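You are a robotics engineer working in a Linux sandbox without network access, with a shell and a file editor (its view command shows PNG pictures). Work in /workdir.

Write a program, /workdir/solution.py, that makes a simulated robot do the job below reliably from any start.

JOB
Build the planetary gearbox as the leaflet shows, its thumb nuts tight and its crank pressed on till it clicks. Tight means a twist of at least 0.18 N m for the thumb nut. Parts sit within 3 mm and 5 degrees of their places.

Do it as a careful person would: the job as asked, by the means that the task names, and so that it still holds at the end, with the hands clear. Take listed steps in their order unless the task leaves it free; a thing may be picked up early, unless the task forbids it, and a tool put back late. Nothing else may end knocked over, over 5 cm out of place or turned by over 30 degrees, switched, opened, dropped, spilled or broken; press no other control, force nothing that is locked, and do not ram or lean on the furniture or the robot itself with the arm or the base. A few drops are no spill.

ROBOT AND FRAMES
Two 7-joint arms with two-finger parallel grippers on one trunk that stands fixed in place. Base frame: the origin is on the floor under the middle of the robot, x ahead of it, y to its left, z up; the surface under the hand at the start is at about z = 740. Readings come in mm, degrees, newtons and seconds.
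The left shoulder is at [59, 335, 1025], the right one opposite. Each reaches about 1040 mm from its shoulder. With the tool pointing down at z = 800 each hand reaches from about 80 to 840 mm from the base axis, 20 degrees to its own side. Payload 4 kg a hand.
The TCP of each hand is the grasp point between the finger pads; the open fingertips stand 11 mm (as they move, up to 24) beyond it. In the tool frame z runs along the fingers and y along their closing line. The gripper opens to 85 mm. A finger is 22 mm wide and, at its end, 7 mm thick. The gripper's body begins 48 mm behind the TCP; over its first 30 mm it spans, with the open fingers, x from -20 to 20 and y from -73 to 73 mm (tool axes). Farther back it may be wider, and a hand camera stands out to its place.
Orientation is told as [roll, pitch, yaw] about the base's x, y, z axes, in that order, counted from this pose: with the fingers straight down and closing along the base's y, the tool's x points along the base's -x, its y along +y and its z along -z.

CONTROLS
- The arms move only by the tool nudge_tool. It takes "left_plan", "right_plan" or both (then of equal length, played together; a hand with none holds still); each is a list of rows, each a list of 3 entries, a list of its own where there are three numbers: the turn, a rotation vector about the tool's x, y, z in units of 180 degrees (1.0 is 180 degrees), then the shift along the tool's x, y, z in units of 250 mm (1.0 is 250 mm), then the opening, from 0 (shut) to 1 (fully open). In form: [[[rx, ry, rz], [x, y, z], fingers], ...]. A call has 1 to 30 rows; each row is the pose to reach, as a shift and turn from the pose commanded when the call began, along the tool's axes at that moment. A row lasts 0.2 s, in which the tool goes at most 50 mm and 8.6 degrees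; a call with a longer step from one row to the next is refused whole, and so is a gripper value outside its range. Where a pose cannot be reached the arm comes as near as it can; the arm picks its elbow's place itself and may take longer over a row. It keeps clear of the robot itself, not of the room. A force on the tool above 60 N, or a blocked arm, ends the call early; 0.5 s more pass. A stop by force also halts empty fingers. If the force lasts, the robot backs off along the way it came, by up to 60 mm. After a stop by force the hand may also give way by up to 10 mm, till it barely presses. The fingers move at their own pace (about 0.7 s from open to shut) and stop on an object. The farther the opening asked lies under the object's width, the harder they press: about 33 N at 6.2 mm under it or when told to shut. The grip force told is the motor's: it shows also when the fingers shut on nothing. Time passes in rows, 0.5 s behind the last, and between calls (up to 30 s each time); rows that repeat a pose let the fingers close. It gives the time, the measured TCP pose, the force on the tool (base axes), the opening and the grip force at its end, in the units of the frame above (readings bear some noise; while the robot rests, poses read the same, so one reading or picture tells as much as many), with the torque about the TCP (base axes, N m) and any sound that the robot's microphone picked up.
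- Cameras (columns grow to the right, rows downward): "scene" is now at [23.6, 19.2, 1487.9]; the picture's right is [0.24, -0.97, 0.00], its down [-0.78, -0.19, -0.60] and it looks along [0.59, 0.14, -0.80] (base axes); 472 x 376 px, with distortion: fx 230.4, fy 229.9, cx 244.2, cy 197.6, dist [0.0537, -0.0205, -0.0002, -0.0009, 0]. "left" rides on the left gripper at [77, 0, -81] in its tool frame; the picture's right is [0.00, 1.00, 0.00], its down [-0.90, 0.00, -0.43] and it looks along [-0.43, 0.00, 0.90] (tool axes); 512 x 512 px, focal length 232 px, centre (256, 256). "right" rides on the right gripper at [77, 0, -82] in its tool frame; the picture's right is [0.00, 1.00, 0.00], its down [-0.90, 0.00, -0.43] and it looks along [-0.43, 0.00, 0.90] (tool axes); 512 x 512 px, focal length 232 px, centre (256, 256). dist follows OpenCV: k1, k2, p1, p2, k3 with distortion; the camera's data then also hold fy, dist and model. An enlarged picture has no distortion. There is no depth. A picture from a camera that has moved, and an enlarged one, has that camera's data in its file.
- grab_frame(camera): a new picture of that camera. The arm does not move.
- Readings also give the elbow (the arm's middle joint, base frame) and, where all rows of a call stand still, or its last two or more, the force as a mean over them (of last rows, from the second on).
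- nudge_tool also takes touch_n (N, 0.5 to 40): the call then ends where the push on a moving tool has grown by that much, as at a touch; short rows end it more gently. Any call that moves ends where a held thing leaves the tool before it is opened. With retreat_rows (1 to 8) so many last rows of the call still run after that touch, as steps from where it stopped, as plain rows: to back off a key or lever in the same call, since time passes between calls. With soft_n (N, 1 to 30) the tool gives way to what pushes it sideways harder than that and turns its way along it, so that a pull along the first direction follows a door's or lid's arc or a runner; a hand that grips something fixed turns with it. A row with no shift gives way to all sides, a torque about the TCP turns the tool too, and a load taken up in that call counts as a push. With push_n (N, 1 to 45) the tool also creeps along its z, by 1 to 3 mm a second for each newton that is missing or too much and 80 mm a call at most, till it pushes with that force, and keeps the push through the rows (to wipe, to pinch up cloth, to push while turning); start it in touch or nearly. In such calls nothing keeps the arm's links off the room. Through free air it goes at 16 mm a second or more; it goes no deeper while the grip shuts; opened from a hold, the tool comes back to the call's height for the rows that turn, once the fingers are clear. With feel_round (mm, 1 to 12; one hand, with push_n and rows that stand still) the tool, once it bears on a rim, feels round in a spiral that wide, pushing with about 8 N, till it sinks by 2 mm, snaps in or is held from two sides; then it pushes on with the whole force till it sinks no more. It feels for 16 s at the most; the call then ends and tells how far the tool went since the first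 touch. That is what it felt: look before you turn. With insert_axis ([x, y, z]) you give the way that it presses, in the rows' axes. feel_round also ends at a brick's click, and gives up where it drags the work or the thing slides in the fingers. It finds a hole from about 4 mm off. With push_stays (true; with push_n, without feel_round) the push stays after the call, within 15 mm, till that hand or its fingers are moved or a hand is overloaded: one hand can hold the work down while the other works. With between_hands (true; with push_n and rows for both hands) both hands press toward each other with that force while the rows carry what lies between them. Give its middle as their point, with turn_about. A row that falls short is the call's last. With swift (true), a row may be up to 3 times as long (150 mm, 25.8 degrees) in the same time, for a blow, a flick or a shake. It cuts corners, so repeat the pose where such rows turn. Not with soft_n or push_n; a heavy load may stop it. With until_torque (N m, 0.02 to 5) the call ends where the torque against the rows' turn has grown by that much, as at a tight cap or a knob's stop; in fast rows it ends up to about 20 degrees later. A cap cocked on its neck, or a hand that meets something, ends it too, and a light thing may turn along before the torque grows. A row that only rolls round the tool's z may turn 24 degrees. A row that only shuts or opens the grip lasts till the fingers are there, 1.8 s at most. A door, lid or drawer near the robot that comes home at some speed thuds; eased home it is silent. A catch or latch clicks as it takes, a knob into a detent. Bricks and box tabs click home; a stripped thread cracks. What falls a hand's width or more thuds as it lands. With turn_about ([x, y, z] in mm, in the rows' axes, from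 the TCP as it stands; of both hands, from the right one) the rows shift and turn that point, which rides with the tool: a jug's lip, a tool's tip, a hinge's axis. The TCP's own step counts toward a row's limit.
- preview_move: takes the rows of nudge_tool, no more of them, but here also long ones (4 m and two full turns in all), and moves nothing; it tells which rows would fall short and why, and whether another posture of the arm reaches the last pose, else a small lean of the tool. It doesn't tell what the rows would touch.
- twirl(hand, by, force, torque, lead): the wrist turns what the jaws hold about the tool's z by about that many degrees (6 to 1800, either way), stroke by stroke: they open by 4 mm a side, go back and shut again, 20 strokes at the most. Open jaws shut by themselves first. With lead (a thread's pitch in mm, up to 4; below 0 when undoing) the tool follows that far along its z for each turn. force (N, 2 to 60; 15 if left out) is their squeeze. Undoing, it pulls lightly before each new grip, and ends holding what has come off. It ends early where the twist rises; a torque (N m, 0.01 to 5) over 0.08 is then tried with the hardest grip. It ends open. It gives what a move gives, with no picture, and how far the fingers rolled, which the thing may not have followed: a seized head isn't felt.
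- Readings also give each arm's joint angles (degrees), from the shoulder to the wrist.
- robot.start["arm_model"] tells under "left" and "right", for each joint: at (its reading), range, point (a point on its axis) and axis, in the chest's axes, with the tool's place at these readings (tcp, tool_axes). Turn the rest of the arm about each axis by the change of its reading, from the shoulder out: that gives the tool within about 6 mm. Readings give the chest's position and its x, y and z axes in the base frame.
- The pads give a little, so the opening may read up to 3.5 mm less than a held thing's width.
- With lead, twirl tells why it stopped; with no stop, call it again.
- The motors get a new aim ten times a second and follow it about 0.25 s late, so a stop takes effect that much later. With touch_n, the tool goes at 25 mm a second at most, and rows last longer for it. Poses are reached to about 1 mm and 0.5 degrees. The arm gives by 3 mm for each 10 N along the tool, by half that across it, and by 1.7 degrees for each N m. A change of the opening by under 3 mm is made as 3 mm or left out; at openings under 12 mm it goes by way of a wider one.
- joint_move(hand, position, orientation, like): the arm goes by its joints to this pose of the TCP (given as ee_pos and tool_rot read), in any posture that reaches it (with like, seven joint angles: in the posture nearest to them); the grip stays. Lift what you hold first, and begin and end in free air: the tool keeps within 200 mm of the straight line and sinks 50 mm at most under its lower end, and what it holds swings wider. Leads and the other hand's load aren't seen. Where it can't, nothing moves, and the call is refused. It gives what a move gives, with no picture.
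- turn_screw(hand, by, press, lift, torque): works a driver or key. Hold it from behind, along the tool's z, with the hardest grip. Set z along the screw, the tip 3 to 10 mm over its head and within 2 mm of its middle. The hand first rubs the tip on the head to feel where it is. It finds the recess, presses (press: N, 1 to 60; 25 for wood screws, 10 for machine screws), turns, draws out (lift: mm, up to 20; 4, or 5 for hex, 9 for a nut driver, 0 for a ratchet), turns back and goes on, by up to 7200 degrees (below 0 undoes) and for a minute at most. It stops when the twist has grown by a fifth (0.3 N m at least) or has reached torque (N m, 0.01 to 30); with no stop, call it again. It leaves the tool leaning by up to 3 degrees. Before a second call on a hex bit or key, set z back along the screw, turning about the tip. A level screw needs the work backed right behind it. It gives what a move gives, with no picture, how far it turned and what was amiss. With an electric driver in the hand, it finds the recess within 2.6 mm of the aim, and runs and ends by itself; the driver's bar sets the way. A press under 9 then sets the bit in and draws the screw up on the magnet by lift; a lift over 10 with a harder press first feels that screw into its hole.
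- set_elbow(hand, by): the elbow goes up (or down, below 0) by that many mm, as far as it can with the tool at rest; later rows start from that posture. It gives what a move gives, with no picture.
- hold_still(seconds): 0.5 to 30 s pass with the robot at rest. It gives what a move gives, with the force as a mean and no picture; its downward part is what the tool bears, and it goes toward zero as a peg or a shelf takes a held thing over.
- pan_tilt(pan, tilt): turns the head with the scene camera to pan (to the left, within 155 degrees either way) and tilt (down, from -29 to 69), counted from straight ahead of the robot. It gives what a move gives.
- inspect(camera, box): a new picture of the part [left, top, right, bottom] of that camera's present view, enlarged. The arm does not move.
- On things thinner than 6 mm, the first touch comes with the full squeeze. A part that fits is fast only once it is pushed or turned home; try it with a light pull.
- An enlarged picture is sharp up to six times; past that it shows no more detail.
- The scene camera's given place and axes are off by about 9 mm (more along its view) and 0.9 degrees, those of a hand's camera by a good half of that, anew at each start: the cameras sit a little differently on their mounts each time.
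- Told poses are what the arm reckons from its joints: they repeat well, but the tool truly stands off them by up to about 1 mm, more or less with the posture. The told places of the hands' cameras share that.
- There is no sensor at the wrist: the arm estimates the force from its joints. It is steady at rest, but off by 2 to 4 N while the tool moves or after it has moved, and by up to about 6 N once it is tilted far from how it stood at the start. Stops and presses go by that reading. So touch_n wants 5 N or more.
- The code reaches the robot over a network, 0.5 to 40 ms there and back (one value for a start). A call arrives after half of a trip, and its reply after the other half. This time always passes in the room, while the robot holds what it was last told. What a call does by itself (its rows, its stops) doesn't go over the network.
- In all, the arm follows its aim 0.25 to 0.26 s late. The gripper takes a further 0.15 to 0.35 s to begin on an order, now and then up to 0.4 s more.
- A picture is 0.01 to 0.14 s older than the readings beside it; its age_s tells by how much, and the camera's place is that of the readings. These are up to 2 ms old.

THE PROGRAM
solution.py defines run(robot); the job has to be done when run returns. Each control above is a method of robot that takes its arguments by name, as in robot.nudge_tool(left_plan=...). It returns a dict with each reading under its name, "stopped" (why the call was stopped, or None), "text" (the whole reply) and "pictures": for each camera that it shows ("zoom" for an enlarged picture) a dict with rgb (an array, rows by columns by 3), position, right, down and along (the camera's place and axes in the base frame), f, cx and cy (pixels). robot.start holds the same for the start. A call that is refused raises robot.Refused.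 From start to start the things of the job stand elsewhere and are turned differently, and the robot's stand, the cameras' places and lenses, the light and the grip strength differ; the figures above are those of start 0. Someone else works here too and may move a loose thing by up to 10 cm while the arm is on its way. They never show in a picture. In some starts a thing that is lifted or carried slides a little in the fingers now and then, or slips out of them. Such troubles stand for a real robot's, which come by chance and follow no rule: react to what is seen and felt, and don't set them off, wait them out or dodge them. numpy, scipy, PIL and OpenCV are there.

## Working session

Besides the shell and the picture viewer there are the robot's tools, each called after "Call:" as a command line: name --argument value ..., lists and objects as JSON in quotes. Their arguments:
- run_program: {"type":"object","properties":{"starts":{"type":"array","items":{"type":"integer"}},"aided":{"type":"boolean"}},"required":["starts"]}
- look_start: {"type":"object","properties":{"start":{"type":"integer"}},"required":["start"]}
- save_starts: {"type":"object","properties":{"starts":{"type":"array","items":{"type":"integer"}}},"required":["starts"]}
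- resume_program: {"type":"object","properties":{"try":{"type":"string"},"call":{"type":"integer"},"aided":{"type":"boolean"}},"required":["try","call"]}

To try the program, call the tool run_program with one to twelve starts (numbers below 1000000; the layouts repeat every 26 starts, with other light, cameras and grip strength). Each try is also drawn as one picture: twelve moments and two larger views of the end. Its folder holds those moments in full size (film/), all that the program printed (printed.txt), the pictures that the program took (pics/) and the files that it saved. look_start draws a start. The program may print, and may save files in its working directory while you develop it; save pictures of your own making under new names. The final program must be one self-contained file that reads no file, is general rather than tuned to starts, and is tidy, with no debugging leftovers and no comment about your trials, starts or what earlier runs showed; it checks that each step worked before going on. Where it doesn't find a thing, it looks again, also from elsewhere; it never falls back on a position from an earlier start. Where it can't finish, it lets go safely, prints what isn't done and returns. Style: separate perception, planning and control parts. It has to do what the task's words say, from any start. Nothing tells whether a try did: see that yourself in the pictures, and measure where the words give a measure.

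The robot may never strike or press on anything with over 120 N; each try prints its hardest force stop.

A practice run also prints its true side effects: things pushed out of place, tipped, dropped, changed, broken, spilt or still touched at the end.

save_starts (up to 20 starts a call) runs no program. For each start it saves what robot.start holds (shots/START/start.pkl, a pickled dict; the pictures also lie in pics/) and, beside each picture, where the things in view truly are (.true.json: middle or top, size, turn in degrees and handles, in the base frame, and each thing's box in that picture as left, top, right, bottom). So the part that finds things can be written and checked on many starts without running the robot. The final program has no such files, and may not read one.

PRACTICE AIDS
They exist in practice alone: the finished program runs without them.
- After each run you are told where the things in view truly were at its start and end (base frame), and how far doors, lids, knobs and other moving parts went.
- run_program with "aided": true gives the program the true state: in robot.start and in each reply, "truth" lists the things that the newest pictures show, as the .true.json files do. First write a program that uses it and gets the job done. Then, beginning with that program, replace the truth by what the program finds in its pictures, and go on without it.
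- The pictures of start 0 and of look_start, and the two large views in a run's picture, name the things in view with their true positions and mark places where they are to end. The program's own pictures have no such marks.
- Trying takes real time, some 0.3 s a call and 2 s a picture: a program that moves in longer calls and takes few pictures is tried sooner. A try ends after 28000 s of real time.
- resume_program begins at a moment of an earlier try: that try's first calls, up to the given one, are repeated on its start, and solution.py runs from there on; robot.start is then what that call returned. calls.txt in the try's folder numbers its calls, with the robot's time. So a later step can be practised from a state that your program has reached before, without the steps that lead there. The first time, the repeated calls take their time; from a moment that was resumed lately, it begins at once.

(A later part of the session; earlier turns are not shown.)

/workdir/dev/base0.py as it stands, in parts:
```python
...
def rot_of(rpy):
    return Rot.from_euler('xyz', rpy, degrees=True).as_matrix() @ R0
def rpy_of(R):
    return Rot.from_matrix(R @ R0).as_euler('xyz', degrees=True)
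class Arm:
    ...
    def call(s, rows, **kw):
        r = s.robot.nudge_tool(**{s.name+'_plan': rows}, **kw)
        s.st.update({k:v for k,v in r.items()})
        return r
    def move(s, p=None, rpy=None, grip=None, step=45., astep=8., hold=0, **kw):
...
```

View /workdir/pics/leaflet.png

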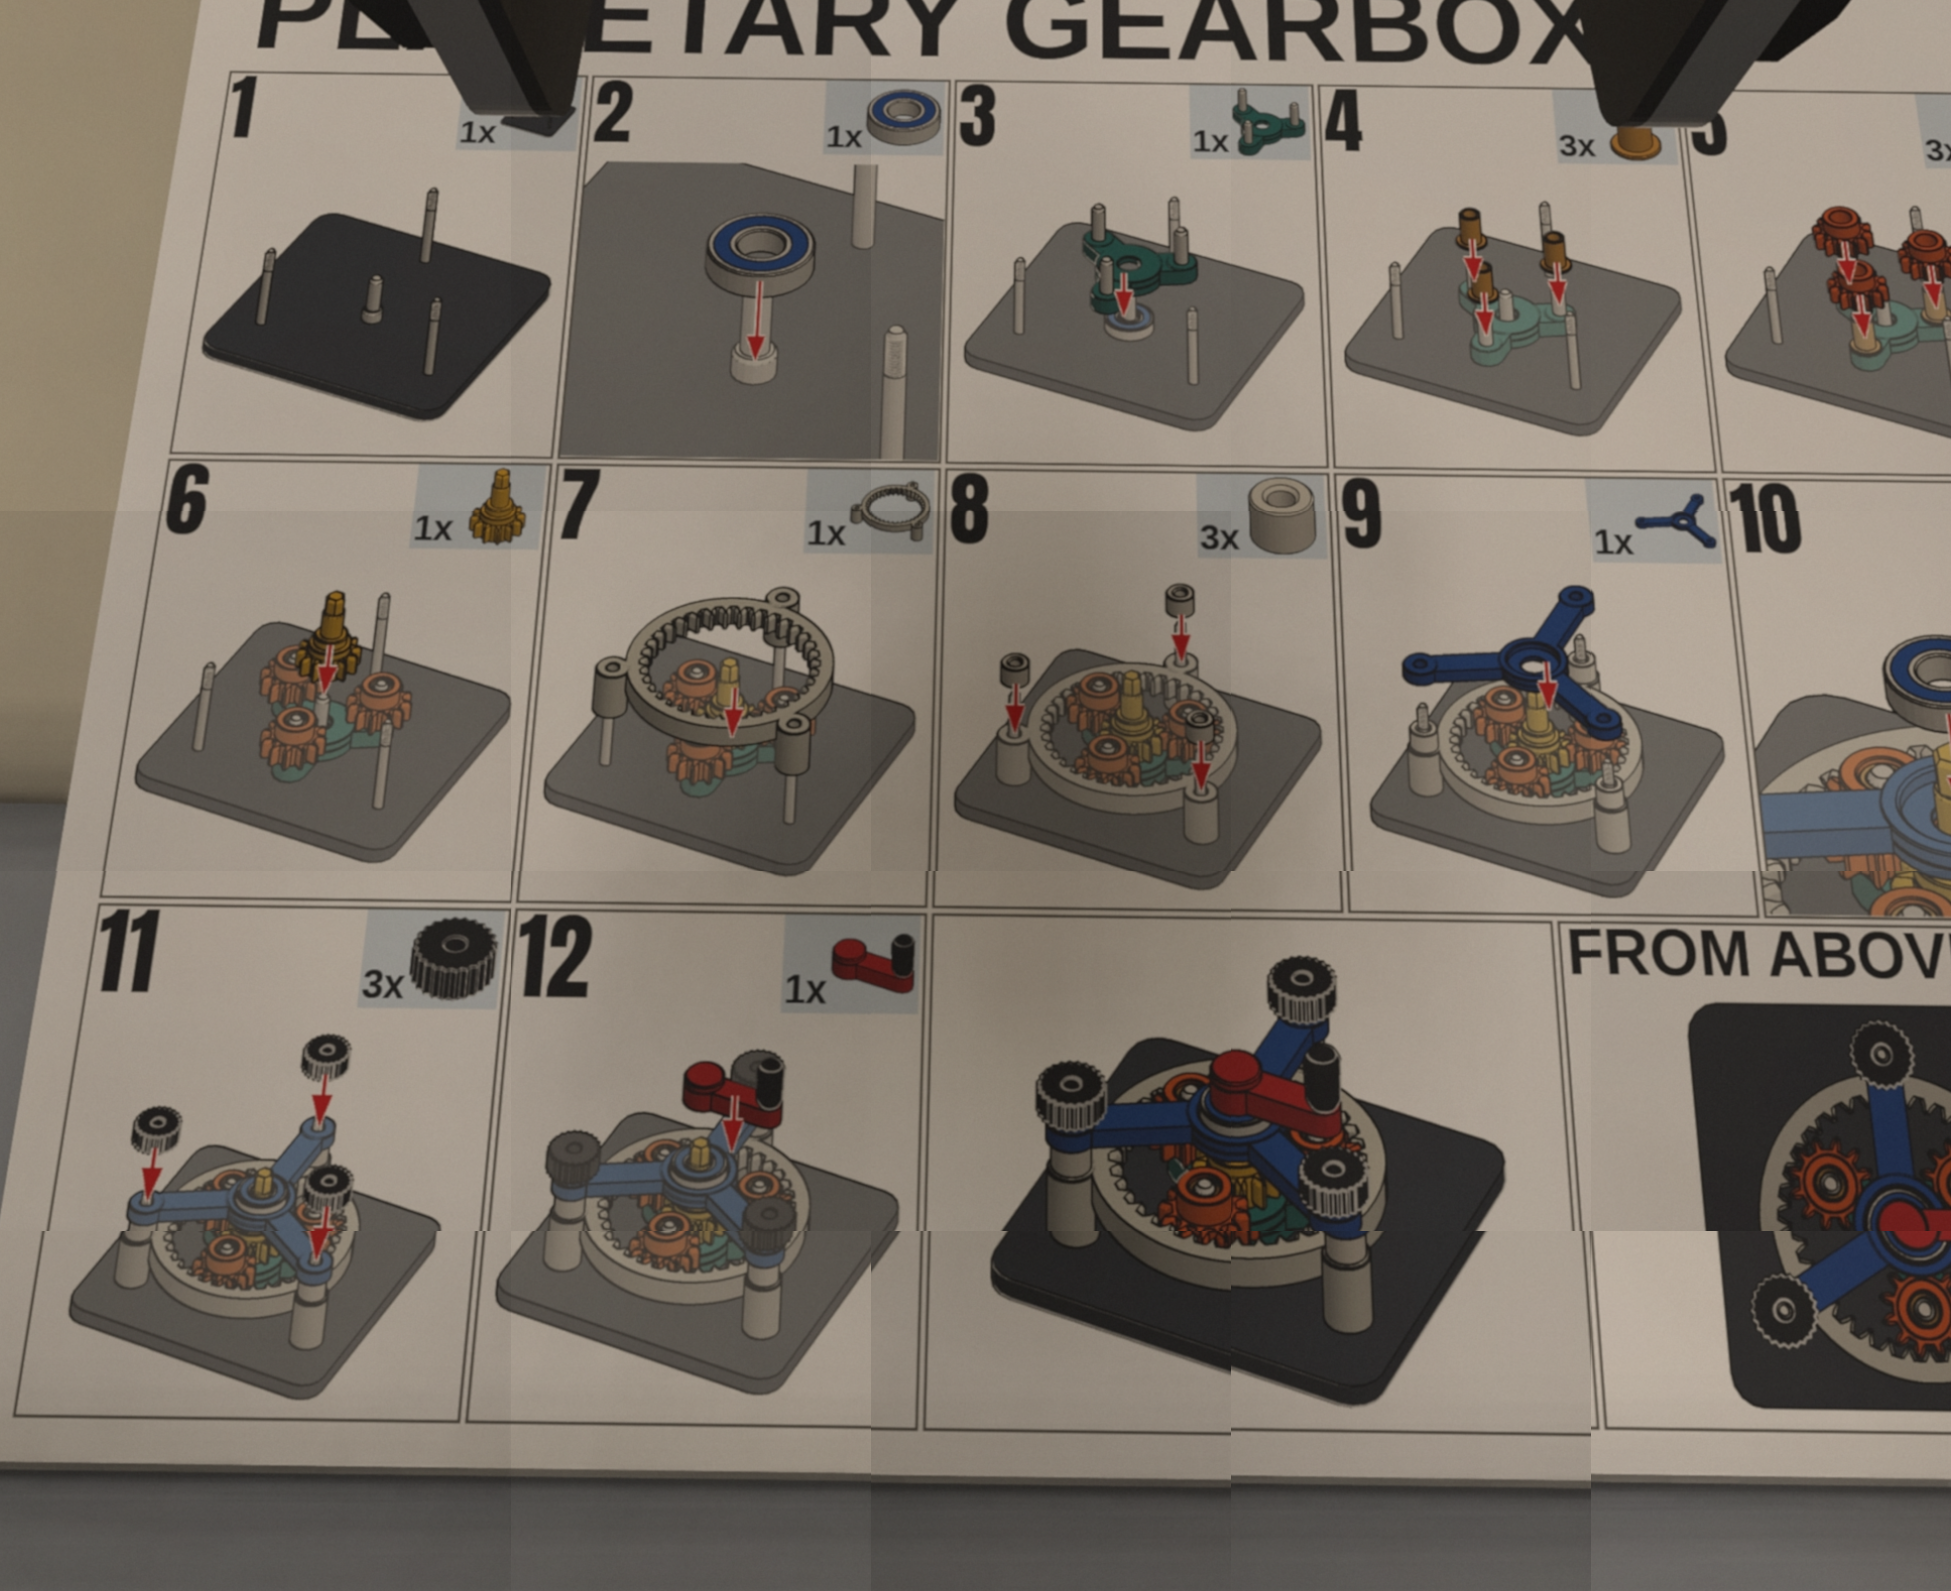

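```bash
cd /workdir; cat > dev/ov.py <<'E'
import pickle,cv2,numpy as np,json
ims=[]
for s in range(13):
    st=pickle.load(open(f'shots/{s}/start.pkl','rb'))
    ims.append(st['pictures']['scene']['rgb'][:,:,::-1])
    T={}
    for c in ('scene','left','right'):
        for t in json.load(open(f'shots/{s}/pics/000_{c}.true.json'))['things']:
            T[(t['name'],tuple(t['centre']))]=t
    print(s, st['left_ee_pos'], st['right_ee_pos'], st['head pan, tilt'], ims[-1].shape, st['pictures']['left']['rgb'].shape, st['pictures']['left']['f'], st['left_tool_rot'],st['right_tool_rot'])
    print('   ', '; '.join(f"{t['name'].split()[-1] if 'gear' not in t['name'] or 'box' in t['name'] else t['name'].split()[0]} {t['centre'][0]:.0f},{t['centre'][1]:.0f}"+(f" y{t['yaw']} z{t['foot_top_z']}" if 'base' in t['name'] else '')+(f" TILT{t['tilt']}" if t['tilt'] else '') for t in T.values()))
ims=[cv2.resize(i,(472,376)) for i in ims]
cv2.imwrite('pics/ov.png',np.vstack([np.hstack(ims[1+i*4:5+i*4]) for i in range(3)]))
E
python3 dev/ov.py
```

```text
0 [478.7, 257.6, 1068.4] [516.1, -169.4, 1016.8] [13.6, 52.9] (376, 472, 3) (512, 512, 3) 232.1 [0.0, 0.0, 0.0] [0.0, 0.0, 0.1]
    base 597,184 y-95.0 z[740.0, 804.0]; bearing 667,-117; bearing 489,60; carrier 616,565; bush 577,-5; planet 721,104; bush 463,279; planet 618,-235; bush 479,131; planet 657,-61; sun 608,57; ring 566,418; spacer 513,-51; spacer 433,160; spacer 409,-23; bridge 727,388
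1 [438.0, 140.3, 1048.5] [424.2, -178.1, 1087.5] [5.0, 54.2] (376, 472, 3) (512, 512, 3) 232.1 [-0.1, 0.0, 0.1] [0.0, 0.0, 0.0]
    base 477,76 y-4.0 z[740.0, 804.0]; bearing 645,114; bearing 765,-22; carrier 650,414; bush 369,-237; planet 782,-165; bush 615,164; planet 669,-296; bush 611,65; planet 557,-222; sun 698,-129; ring 567,276; spacer 487,-70; spacer 614,-159; spacer 743,131; bridge 726,273
2 [425.4, 174.0, 1081.3] [440.4, -130.8, 1059.9] [9.3, 48.1] (376, 472, 3) (512, 512, 3) 232.1 [0.0, 0.0, 0.0] [0.0, 0.1, 0.1]
    base 567,151 y-174.0 z[740.0, 804.0]; bearing 706,201; bearing 612,-233; carrier 566,472; bush 492,-68; planet 365,-236; bush 689,259; planet 833,-124; bush 699,-148; planet 564,-162; sun 751,134; ring 470,328; spacer 680,122; spacer 590,-66; spacer 730,58; bridge 700,402
3 [515.2, 173.5, 986.8] [437.4, -144.0, 1058.5] [10.6, 52.9] (376, 472, 3) (512, 512, 3) 232.1 [0.0, 0.0, 0.0] [0.0, -0.1, 0.0]
    base 583,155 y173.0 z[740.0, 804.0]; bearing 846,-72; bearing 707,227; carrier 784,530; bush 698,-274; planet 684,32; bush 748,-196; planet 413,158; bush 759,-112; planet 510,-192; sun 780,182; ring 550,377; spacer 694,-88; spacer 517,-120; spacer 630,-78; bridge 714,382
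4 [469.5, 273.9, 1075.5] [520.9, -154.3, 1037.5] [14.2, 50.4] (376, 472, 3) (512, 512, 3) 232.1 [0.0, 0.0, 0.1] [0.2, 0.0, 0.1]
    base 582,195 y83.0 z[740.0, 804.0]; bearing 650,-64; bearing 568,-45; carrier 640,539; bush 567,13; planet 749,156; bush 781,225; planet 638,-141; bush 943,-84; planet 704,25; sun 829,-91; ring 495,404; spacer 621,-17; spacer 509,-42; spacer 440,7; bridge 707,387
5 [446.5, 110.7, 1062.6] [449.3, -306.5, 1048.1] [10.7, 55.9] (376, 472, 3) (512, 512, 3) 232.1 [0.0, -0.1, 0.1] [0.0, 0.0, 0.0]
    base 578,95 y-86.0 z[740.0, 804.0]; bearing 744,184; bearing 683,-176; carrier 571,459; bush 426,91; planet 427,-27; bush 498,-217; planet 590,-136; bush 573,-293; planet 589,-210; sun 498,-63; ring 554,306; spacer 321,-126; spacer 720,57; spacer 542,-115; bridge 738,414
6 [480.8, 253.1, 1081.2] [500.8, -208.9, 980.1] [8.1, 58.6] (376, 472, 3) (512, 512, 3) 232.1 [0.0, 0.0, 0.0] [0.1, 0.1, 0.1]
    base 659,185 y-87.0 z[740.0, 804.0]; bearing 819,167; bearing 787,349; carrier 612,522; bush 696,-215; planet 698,47; bush 432,127; planet 618,28; bush 537,64; planet 812,-8; sun 736,-56; ring 414,267; spacer 487,-158; spacer 816,102; spacer 620,-40; bridge 773,465
7 [524.2, 255.2, 1017.7] [523.7, -144.3, 980.2] [11.0, 50.6] (376, 472, 3) (512, 512, 3) 232.1 [0.0, 0.0, 0.1] [-0.1, 0.0, 0.1]
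    base 421,189 y-162.0 z[740.0, 804.0]; bearing 604,84; bearing 704,-186; carrier 736,176; bush 546,-24; planet 329,-251; bush 366,-187; planet 520,-156; bush 536,24; planet 769,58; sun 689,-4; ring 457,371; spacer 773,-140; spacer 624,37; spacer 538,-263; bridge 729,399
8 [527.7, 130.6, 992.8] [545.9, -397.4, 1015.5] [6.2, 54.6] (376, 472, 3) (512, 512, 3) 232.1 [0.0, 0.0, 0.1] [0.0, 0.0, 0.0]
    base 670,61 y74.0 z[740.0, 804.0]; bearing 498,10; bearing 738,-174; carrier 595,445; bush 591,-146; planet 823,-47; bush 815,123; planet 516,-60; bush 758,-356; planet 615,-83; sun 693,-118; ring 550,296; spacer 680,-378; spacer 567,-270; spacer 767,-318; bridge 736,254
9 [545.7, 308.8, 997.2] [453.0, -72.1, 1023.4] [13.5, 52.8] (376, 472, 3) (512, 512, 3) 232.1 [0.0, 0.0, 0.1] [0.0, 0.1, 0.1]
    base 611,123 y-91.0 z[740.0, 804.0]; bearing 576,234; bearing 693,-250; carrier 468,502; bush 691,-1; planet 378,-41; bush 659,-93; planet 397,-165; bush 770,216; planet 484,-55; sun 615,-193; ring 425,328; spacer 779,-51; spacer 616,-108; spacer 539,-87; bridge 688,410
10 [443.6, 119.3, 1065.9] [456.9, -294.9, 1035.8] [-7.9, 50.3] (376, 472, 3) (512, 512, 3) 232.1 [-0.1, 0.0, 0.0] [-0.1, 0.0, 0.0]
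    base 457,54 y-174.0 z[740.0, 804.0]; bearing 376,-132; bearing 708,-227; carrier 774,391; planet 628,-202; bush 635,60; planet 548,-162; bush 676,58; planet 621,-47; sun 915,-219; ring 491,278; spacer 655,-287; spacer 794,-219; spacer 553,-224; bridge 688,183; nut 768,-139
11 [487.7, 239.4, 1019.5] [485.3, -244.9, 1003.1] [5.0, 59.8] (376, 472, 3) (512, 512, 3) 232.1 [0.0, -0.1, -0.1] [0.0, 0.0, 0.0]
    base 646,133 y-80.0 z[740.0, 804.0]; bearing 511,173; bearing 655,10; carrier 602,520; bush 711,-29; planet 527,-141; bush 467,-142; planet 752,-173; bush 773,178; planet 694,-275; sun 486,99; ring 601,350; spacer 669,-52; spacer 460,187; spacer 689,-213; bridge 786,330
12 [487.3, 342.4, 1073.1] [527.4, -131.5, 986.3] [8.8, 56.1] (376, 472, 3) (512, 512, 3) 232.1 [0.0, 0.0, 0.0] [-0.1, -0.1, 0.1]
    base 612,226 y87.0 z[740.0, 804.0]; bearing 324,-114; bearing 718,-40; carrier 450,449; bush 547,-89; planet 588,-190; bush 476,-88; planet 654,53; bush 731,257; planet 385,74; sun 515,-12; ring 411,286; spacer 382,-34; spacer 494,-179; spacer 426,8; bridge 647,413
```

View /workdir/pics/ov.png

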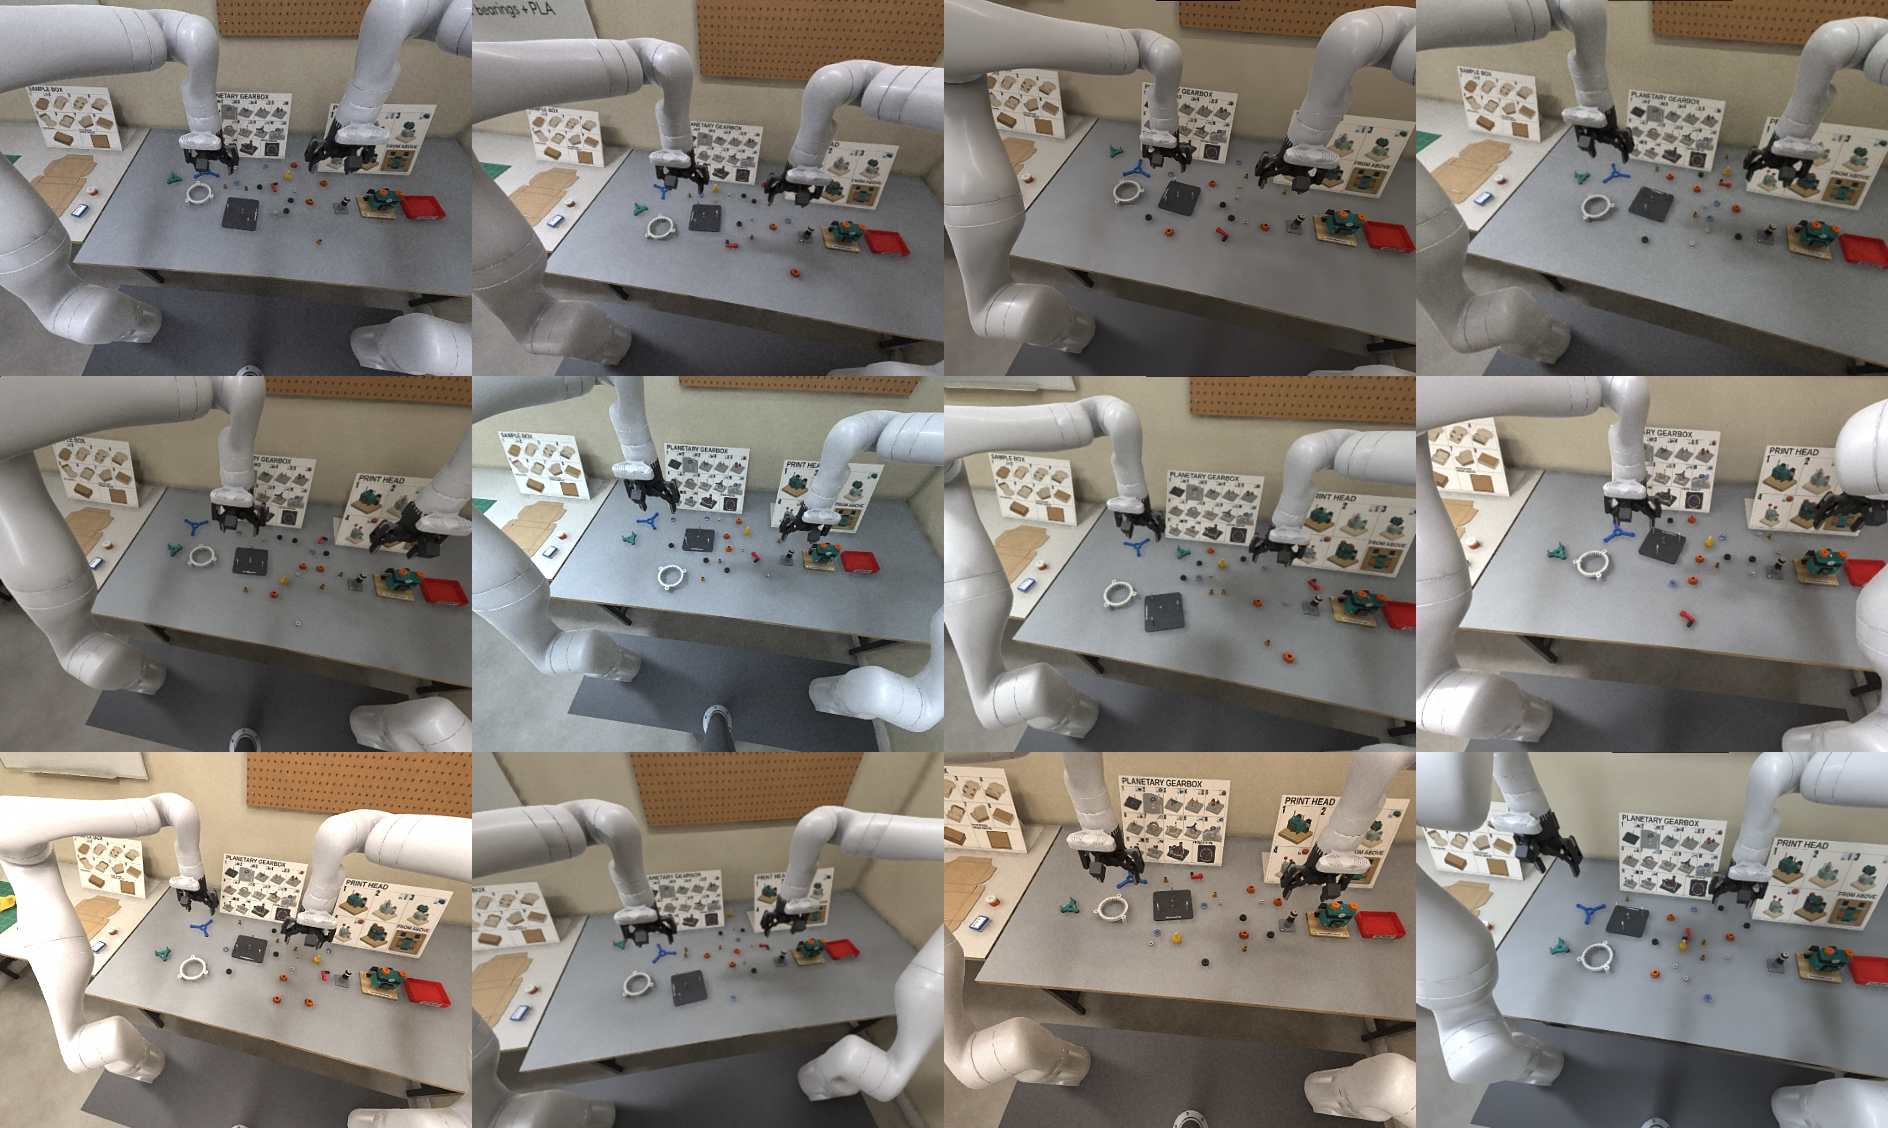

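```bash
cd /workdir; cat >> dev/base0.py <<'E'
def proj(c,P):
    d=np.array(P,float)-c['position']; z=d@c['along']
    return np.stack([c['cx']+c['f']*(d@c['right'])/z, c['cy']+c['f']*(d@c['down'])/z],-1)
def back(c,u,v,z):
    d=np.array(c['along'])+np.array(c['right'])*(u-c['cx'])/c['f']+np.array(c['down'])*(v-c['cy'])/c['f']
    return np.array(c['position'])+d*(z-c['position'][2])/d[2]
def handcam(a):
    R=a.R
    return dict(position=a.p+R@[77,0,-81.5],right=R@[0,1,0],down=R@[-0.9029,0,-0.4299],along=R@[-0.4299,0,0.9029],f=232.1,cx=256,cy=256)
def zoom(a,P,rad,cam=None):
    c=handcam(cam or a); u,v=proj(c,P); z=(np.array(P)-c['position'])@c['along']
    h=max(43,rad*c['f']/z); h=min(h,255)
    u=min(max(u,h),512-h); v=min(max(v,h),512-h)
    return a.robot.inspect(camera=(cam or a).name,box=[int(u-h),int(v-h),int(u-h)+int(2*h),int(v-h)+int(2*h)])['pictures']['zoom']
E
cat dev/base0.py > solution.py; cat >> solution.py <<'E'
def run(robot):
    st = dict(robot.start)
    L = Arm(robot,'left',st); R = Arm(robot,'right',st)
    c=robot.start['pictures']['right']
    nut=back(c,289,226,748); crank=back(c,303,338,750); print(nut,crank, back(c,216,297,748), back(c,435,323,748), back(c,196,228,780))
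    L.move([450,500,1050],[0,0,0])
    for n,P,rad in [('nut',nut,30),('crank',crank,35),('planet',[657,-61,750],30),('bearing',[489,60,744],30),('bush',[577,-5,751],30),('spacer',[513,-51,746],30),('sun',[608,57,764],40)]:
        P=np.array(P,float)
        far = n in('crank','sun')
        r=R.move([P[0]+(30 if n=='crank' else 77),P[1],830],[0,-15 if far else 0,0]); zoom(R,P,rad); print(n,r['clock'],R.p)
        r=R.move([P[0]-70,P[1],850],[0,-30,0]); zoom(R,P,rad); print(n,R.p)
    R.move([450,-300,1000],[0,0,0])
    for n,P,rad in [('carrier',[616,565,758],50),('ring',[566,418,754],80),('bridge',[727,388,744],80),('base',[597,184,760],90)]:
        P=np.array(P,float)
        r=L.move([min(P[0]+77,770),P[1],860],[0,0,0]); zoom(L,P,rad); print(n,r['clock'],L.p)
        r=L.move([P[0]-70,P[1],870],[0,-30,0]); zoom(L,P,rad); print(n,L.p)
    for y in (184,140,230):
        L.move([520,y,850],[0,-50,0]); zoom(L,[597,184,770],50)
E
```

```text
(no output)
```

Call:
run_program --starts '[0]'

```text
start 0: the program ran to its end; ended at 55 s after 52 calls; force stops 0; side effects: none; picture: runs/005_start0/film.png
truly, at the start (base frame, mm): gearbox base middle [597.0, 184.0, 772.0], turned -95.0 degrees; large bearing middle [667.0, -117.0, 744.0], turned -24.0 degrees; large bearing middle [489.0, 60.0, 744.0], turned -152.0 degrees; planet carrier middle [616.0, 565.0, 758.0], turned 91.0 degrees; brass bush middle [577.0, -5.0, 751.0], turned -85.0 degrees; planet gear middle [721.0, 104.0, 750.0], turned 95.0 degrees; brass bush middle [463.0, 279.0, 751.0], turned 4.0 degrees; planet gear middle [618.0, -235.0, 750.0], turned -95.0 degrees; brass bush middle [479.0, 131.0, 751.0], turned -67.0 degrees; planet gear middle [657.0, -61.0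, 750.0], turned -159.0 degrees; sun gear middle [608.0, 57.0, 764.0], turned -146.0 degrees; ring gear middle [566.0, 418.0, 754.0], turned -107.0 degrees; spacer middle [513.0, -51.0, 746.0], turned -175.0 degrees; spacer middle [433.0, 160.0, 746.0], turned -125.0 degrees; spacer middle [409.0, -23.0, 746.0], turned -52.0 degrees; top bridge middle [727.0, 388.0, 744.0], turned -80.0 degrees
truly, at the end (base frame, mm): gearbox base middle [597.0, 184.0, 772.0], turned -95.0 degrees; large bearing middle [667.0, -117.0, 744.0], turned -24.0 degrees; large bearing middle [489.0, 60.0, 744.0], turned -152.0 degrees; planet carrier middle [616.0, 565.0, 758.0], turned 91.0 degrees; brass bush middle [577.0, -5.0, 751.0], turned -85.0 degrees; planet gear middle [721.0, 104.0, 750.0], turned 95.0 degrees; brass bush middle [463.0, 279.0, 751.0], turned 4.0 degrees; planet gear middle [618.0, -235.0, 750.0], turned -95.0 degrees; brass bush middle [479.0, 131.0, 751.0], turned -67.0 degrees; planet gear middle [657.0, -61.0, 750.0], turned -159.0 degrees; sun gear middle [608.0, 57.0, 764.0], turned -146.0 degrees; ring gear middle [566.0, 418.0, 754.0], turned -107.0 degrees; spacer middle [513.0, -51.0, 746.0], turned -175.0 degrees; spacer middle [433.0, 160.0, 746.0], turned -125.0 degrees; spacer middle [409.0, -23.0, 746.0], turned -52.0 degrees; top bridge middle [727.0, 388.0, 744.0], turned -80.0 degrees
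[ 553.27702311 -117.52556861  748.        ] [786.32712816 -75.21187559 750.        ] [ 688.80758997 -242.43473922  748.        ] [749.18924476 177.94876251 748.        ] [ 546.01135906 -255.8206907   780.        ]
nut 3.8 [ 630.4 -116.8  830.6]
nut [ 483.  -118.5  849.2]
crank 9.2 [815.8 -74.2 830.1]
crank [716.8 -75.7 849.9]
planet 13.3 [734.3 -60.9 830.3]
planet [586.7 -60.7 851.4]
bearing 17.5 [565.9  59.7 829.2]
bearing [419.   59.9 849.6]
bush 21.3 [654.2  -4.1 830.4]
bush [506.6  -5.6 849.2]
spacer 24.8 [589.3 -51.1 829.9]
spacer [443.6 -51.4 849.9]
sun 28.5 [685.   57.4 830.2]
sun [538.9  56.9 848.9]
carrier 36.1 [689.5 564.1 862.4]
carrier [547.  564.6 868.9]
ring 40.7 [641.2 418.8 858.5]
ring [495.2 417.9 870.6]
bridge 45.9 [771.5 389.1 860.9]
bridge [656.4 386.1 869.7]
base 50.6 [674.7 184.5 860.1]
base [526.9 185.  871.2]
```

```bash
cd /workdir; cat > dev/sheet.py <<'E'
import sys,glob,cv2,numpy as np
def sheet(files,out,cols=4,size=480):
    ims=[]
    for f in files:
        im=cv2.imread(f) if isinstance(f,str) else f
        im=cv2.resize(im,(size,size),interpolation=cv2.INTER_AREA)
        if isinstance(f,str): cv2.putText(im,f.split('/')[-1][:-4],(4,16),0,0.55,(0,255,255),1)
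        ims.append(im)
    while len(ims)%cols: ims.append(np.zeros_like(ims[0]))
    cv2.imwrite(out,np.vstack([np.hstack(ims[i:i+cols]) for i in range(0,len(ims),cols)]))
if __name__=='__main__':
    d=sorted(glob.glob('runs/'+sys.argv[1]+'*'))[0]
    fs=sorted(glob.glob(d+'/pics/*.png'),key=lambda f:int(f.split('/')[-1].split('_')[0]))
    fs=[f for f in fs if int(sys.argv[2])<=int(f.split('/')[-1].split('_')[0])<=int(sys.argv[3])]
    sheet(fs,'pics/sheet.png',int(sys.argv[4]) if len(sys.argv)>4 else 4,int(sys.argv[5]) if len(sys.argv)>5 else 400)
E
python3 dev/sheet.py 005 1 30 4 480
```

```text
(no output)
```

View /workdir/pics/sheet.png

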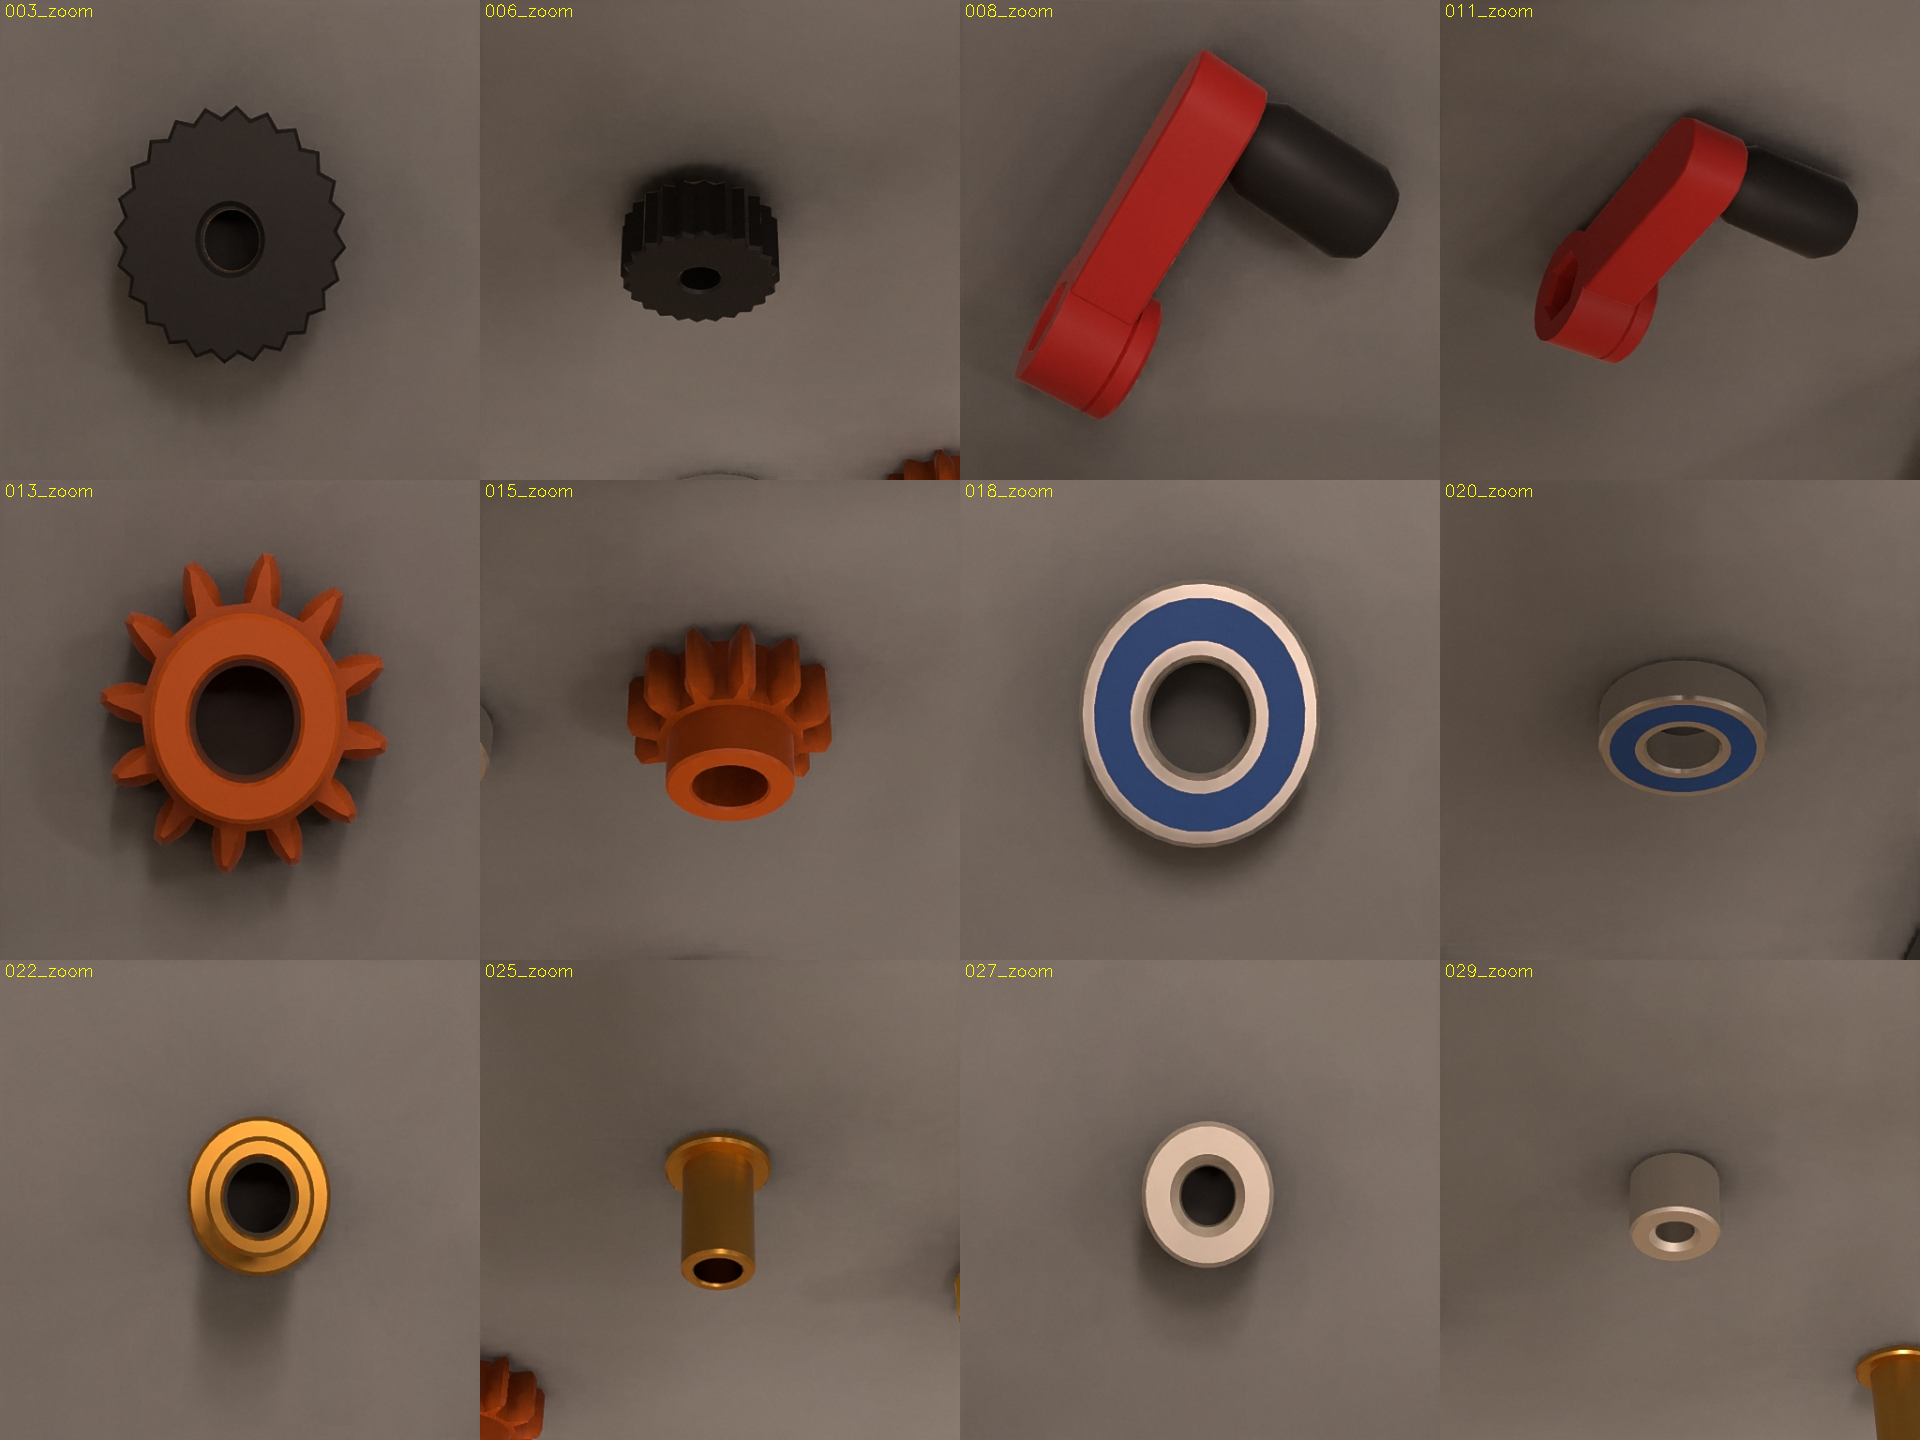

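```bash
cd /workdir; python3 dev/sheet.py 005 30 60 4 480
```

```text
(no output)
```

View /workdir/pics/sheet.png

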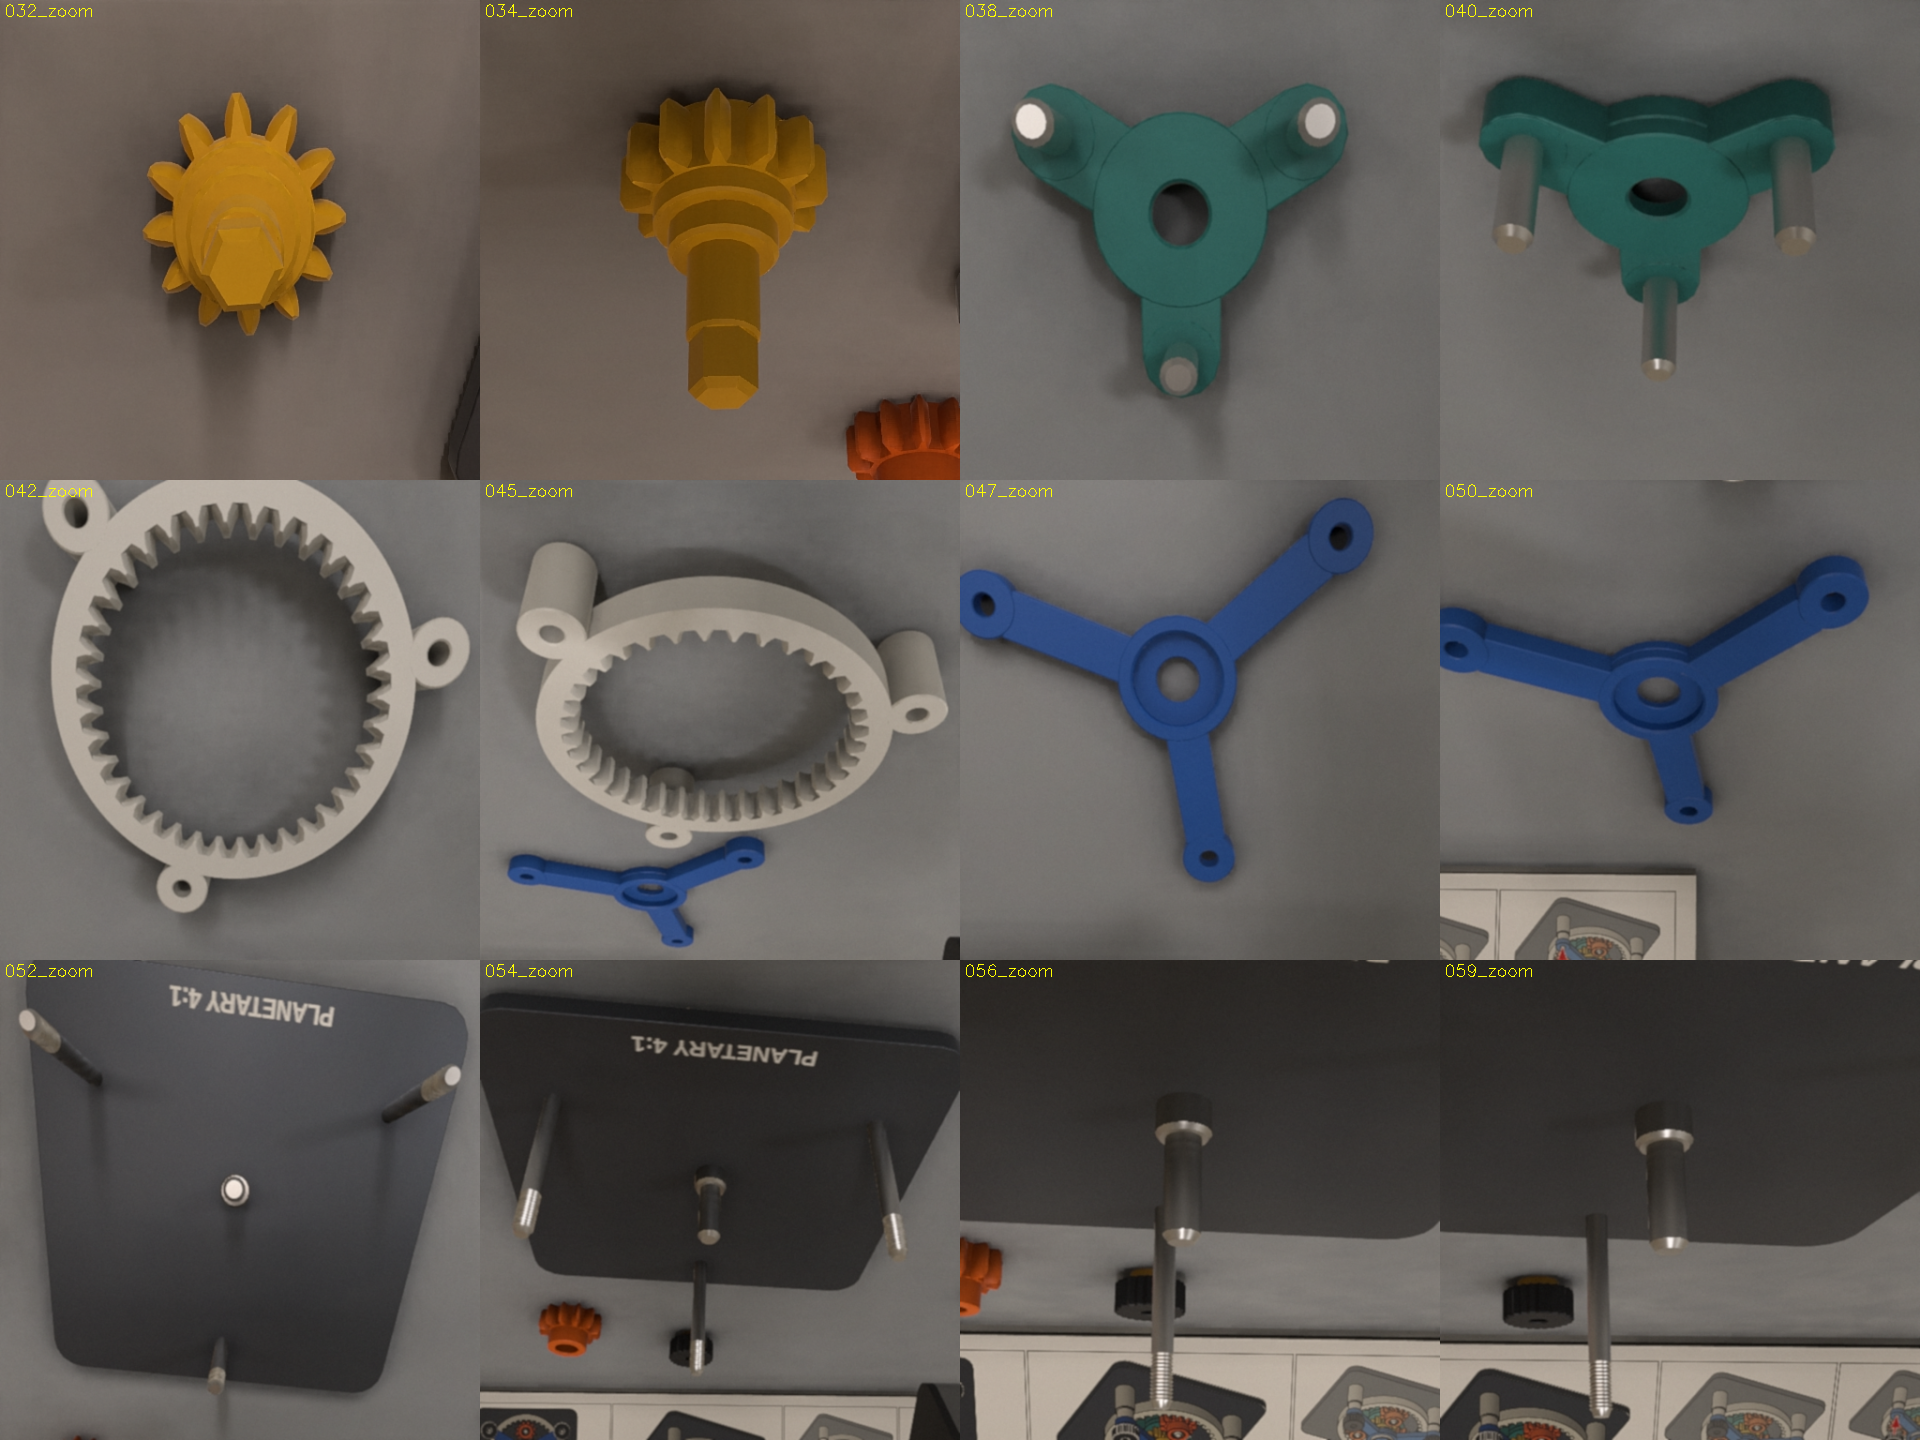

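```bash
cd /workdir; cat dev/base0.py > solution.py; cat >> solution.py <<'E'
np.set_printoptions(precision=2,suppress=True)
def show(tag,a,r):
    n=a.name
    print(tag,r['clock'],a.p,r[n+'_tool_rot'],'F',r[n+'_contact_force'],'T',r[n+'_torque'],'w',r[n+'_width'],r[n+'_finger_force'],r[n+'_joint angles'],r['stopped'])
def run(robot):
    st = dict(robot.start)
    L = Arm(robot,'left',st); R = Arm(robot,'right',st)
    r=L.move([450,350,950],[0,0,90]); show('a',L,r)
    r=L.move([420,350,900],[0,0,180]); show('a',L,r)
    r=robot.hold_still(seconds=1); print(r['text'])
    for i in range(6):
        r=L.call([[[0,0,0],[0.2/250,0,0],1]]); show('x+.2',L,r)
    for i in range(6):
        r=L.call([[[0,0,0],[-0.2/250,0,0],1]]); show('x-.2',L,r)
    for i in range(3):
        r=L.call([[[0,0,0],[0,0.5/250,0],1]]); show('y+.5',L,r)
    for i in range(3):
        r=L.move([420,350,900],[0,0,180]); show('fix',L,r)
    for s in (1,1,1,-1,-1,-1):
        r=L.call([[[0,0,0],[0,0,s*(i+1)*5/250],1] for i in range(5)]); show('z',L,r)
    for g in (85,50,30,20,12,0):
        r=L.move([420,350,780],[0,0,180],grip=g/85,hold=3); 
        r=L.move([420,350,735],[0,0,180],step=2,touch_n=6); show('touch%d'%g,L,r)
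        if g==85: print(r['text'])
        r=L.call([[[0,0,0],[0,0,0],g/85]]*2); show('   ',L,r)
        for k in range(4):
            r=L.call([[[0,0,0],[0,0,-0.8/250],g/85]]); show('   ',L,r)
        r=L.move([420,350,790],[0,0,180])
    r=L.move([560,130,950],[0,0,180]); show('a',L,r)
    r=R.move([540,-100,1000],[0,0,90]);
    r=R.move([560,-40,1000],[60,0,90]) if 0 else None
    R.move([560,-20,950],rpy_of(Rot.from_euler('x',62,degrees=True).as_matrix()@rot_of([0,0,90]))); print(R.p,st['right_tool_rot'])
    for yaw,g in ((90,85),(90,35),(90,12),(180,20)):
        L.move([560,130,950],[0,0,yaw],grip=g/85,hold=3)
        zoom(L,[560,130,990],110,cam=R); print(L.p,st['left_tool_rot'],st['left_width'])
        robot.grab_frame(camera='left')
E
```

```text
(no output)
```

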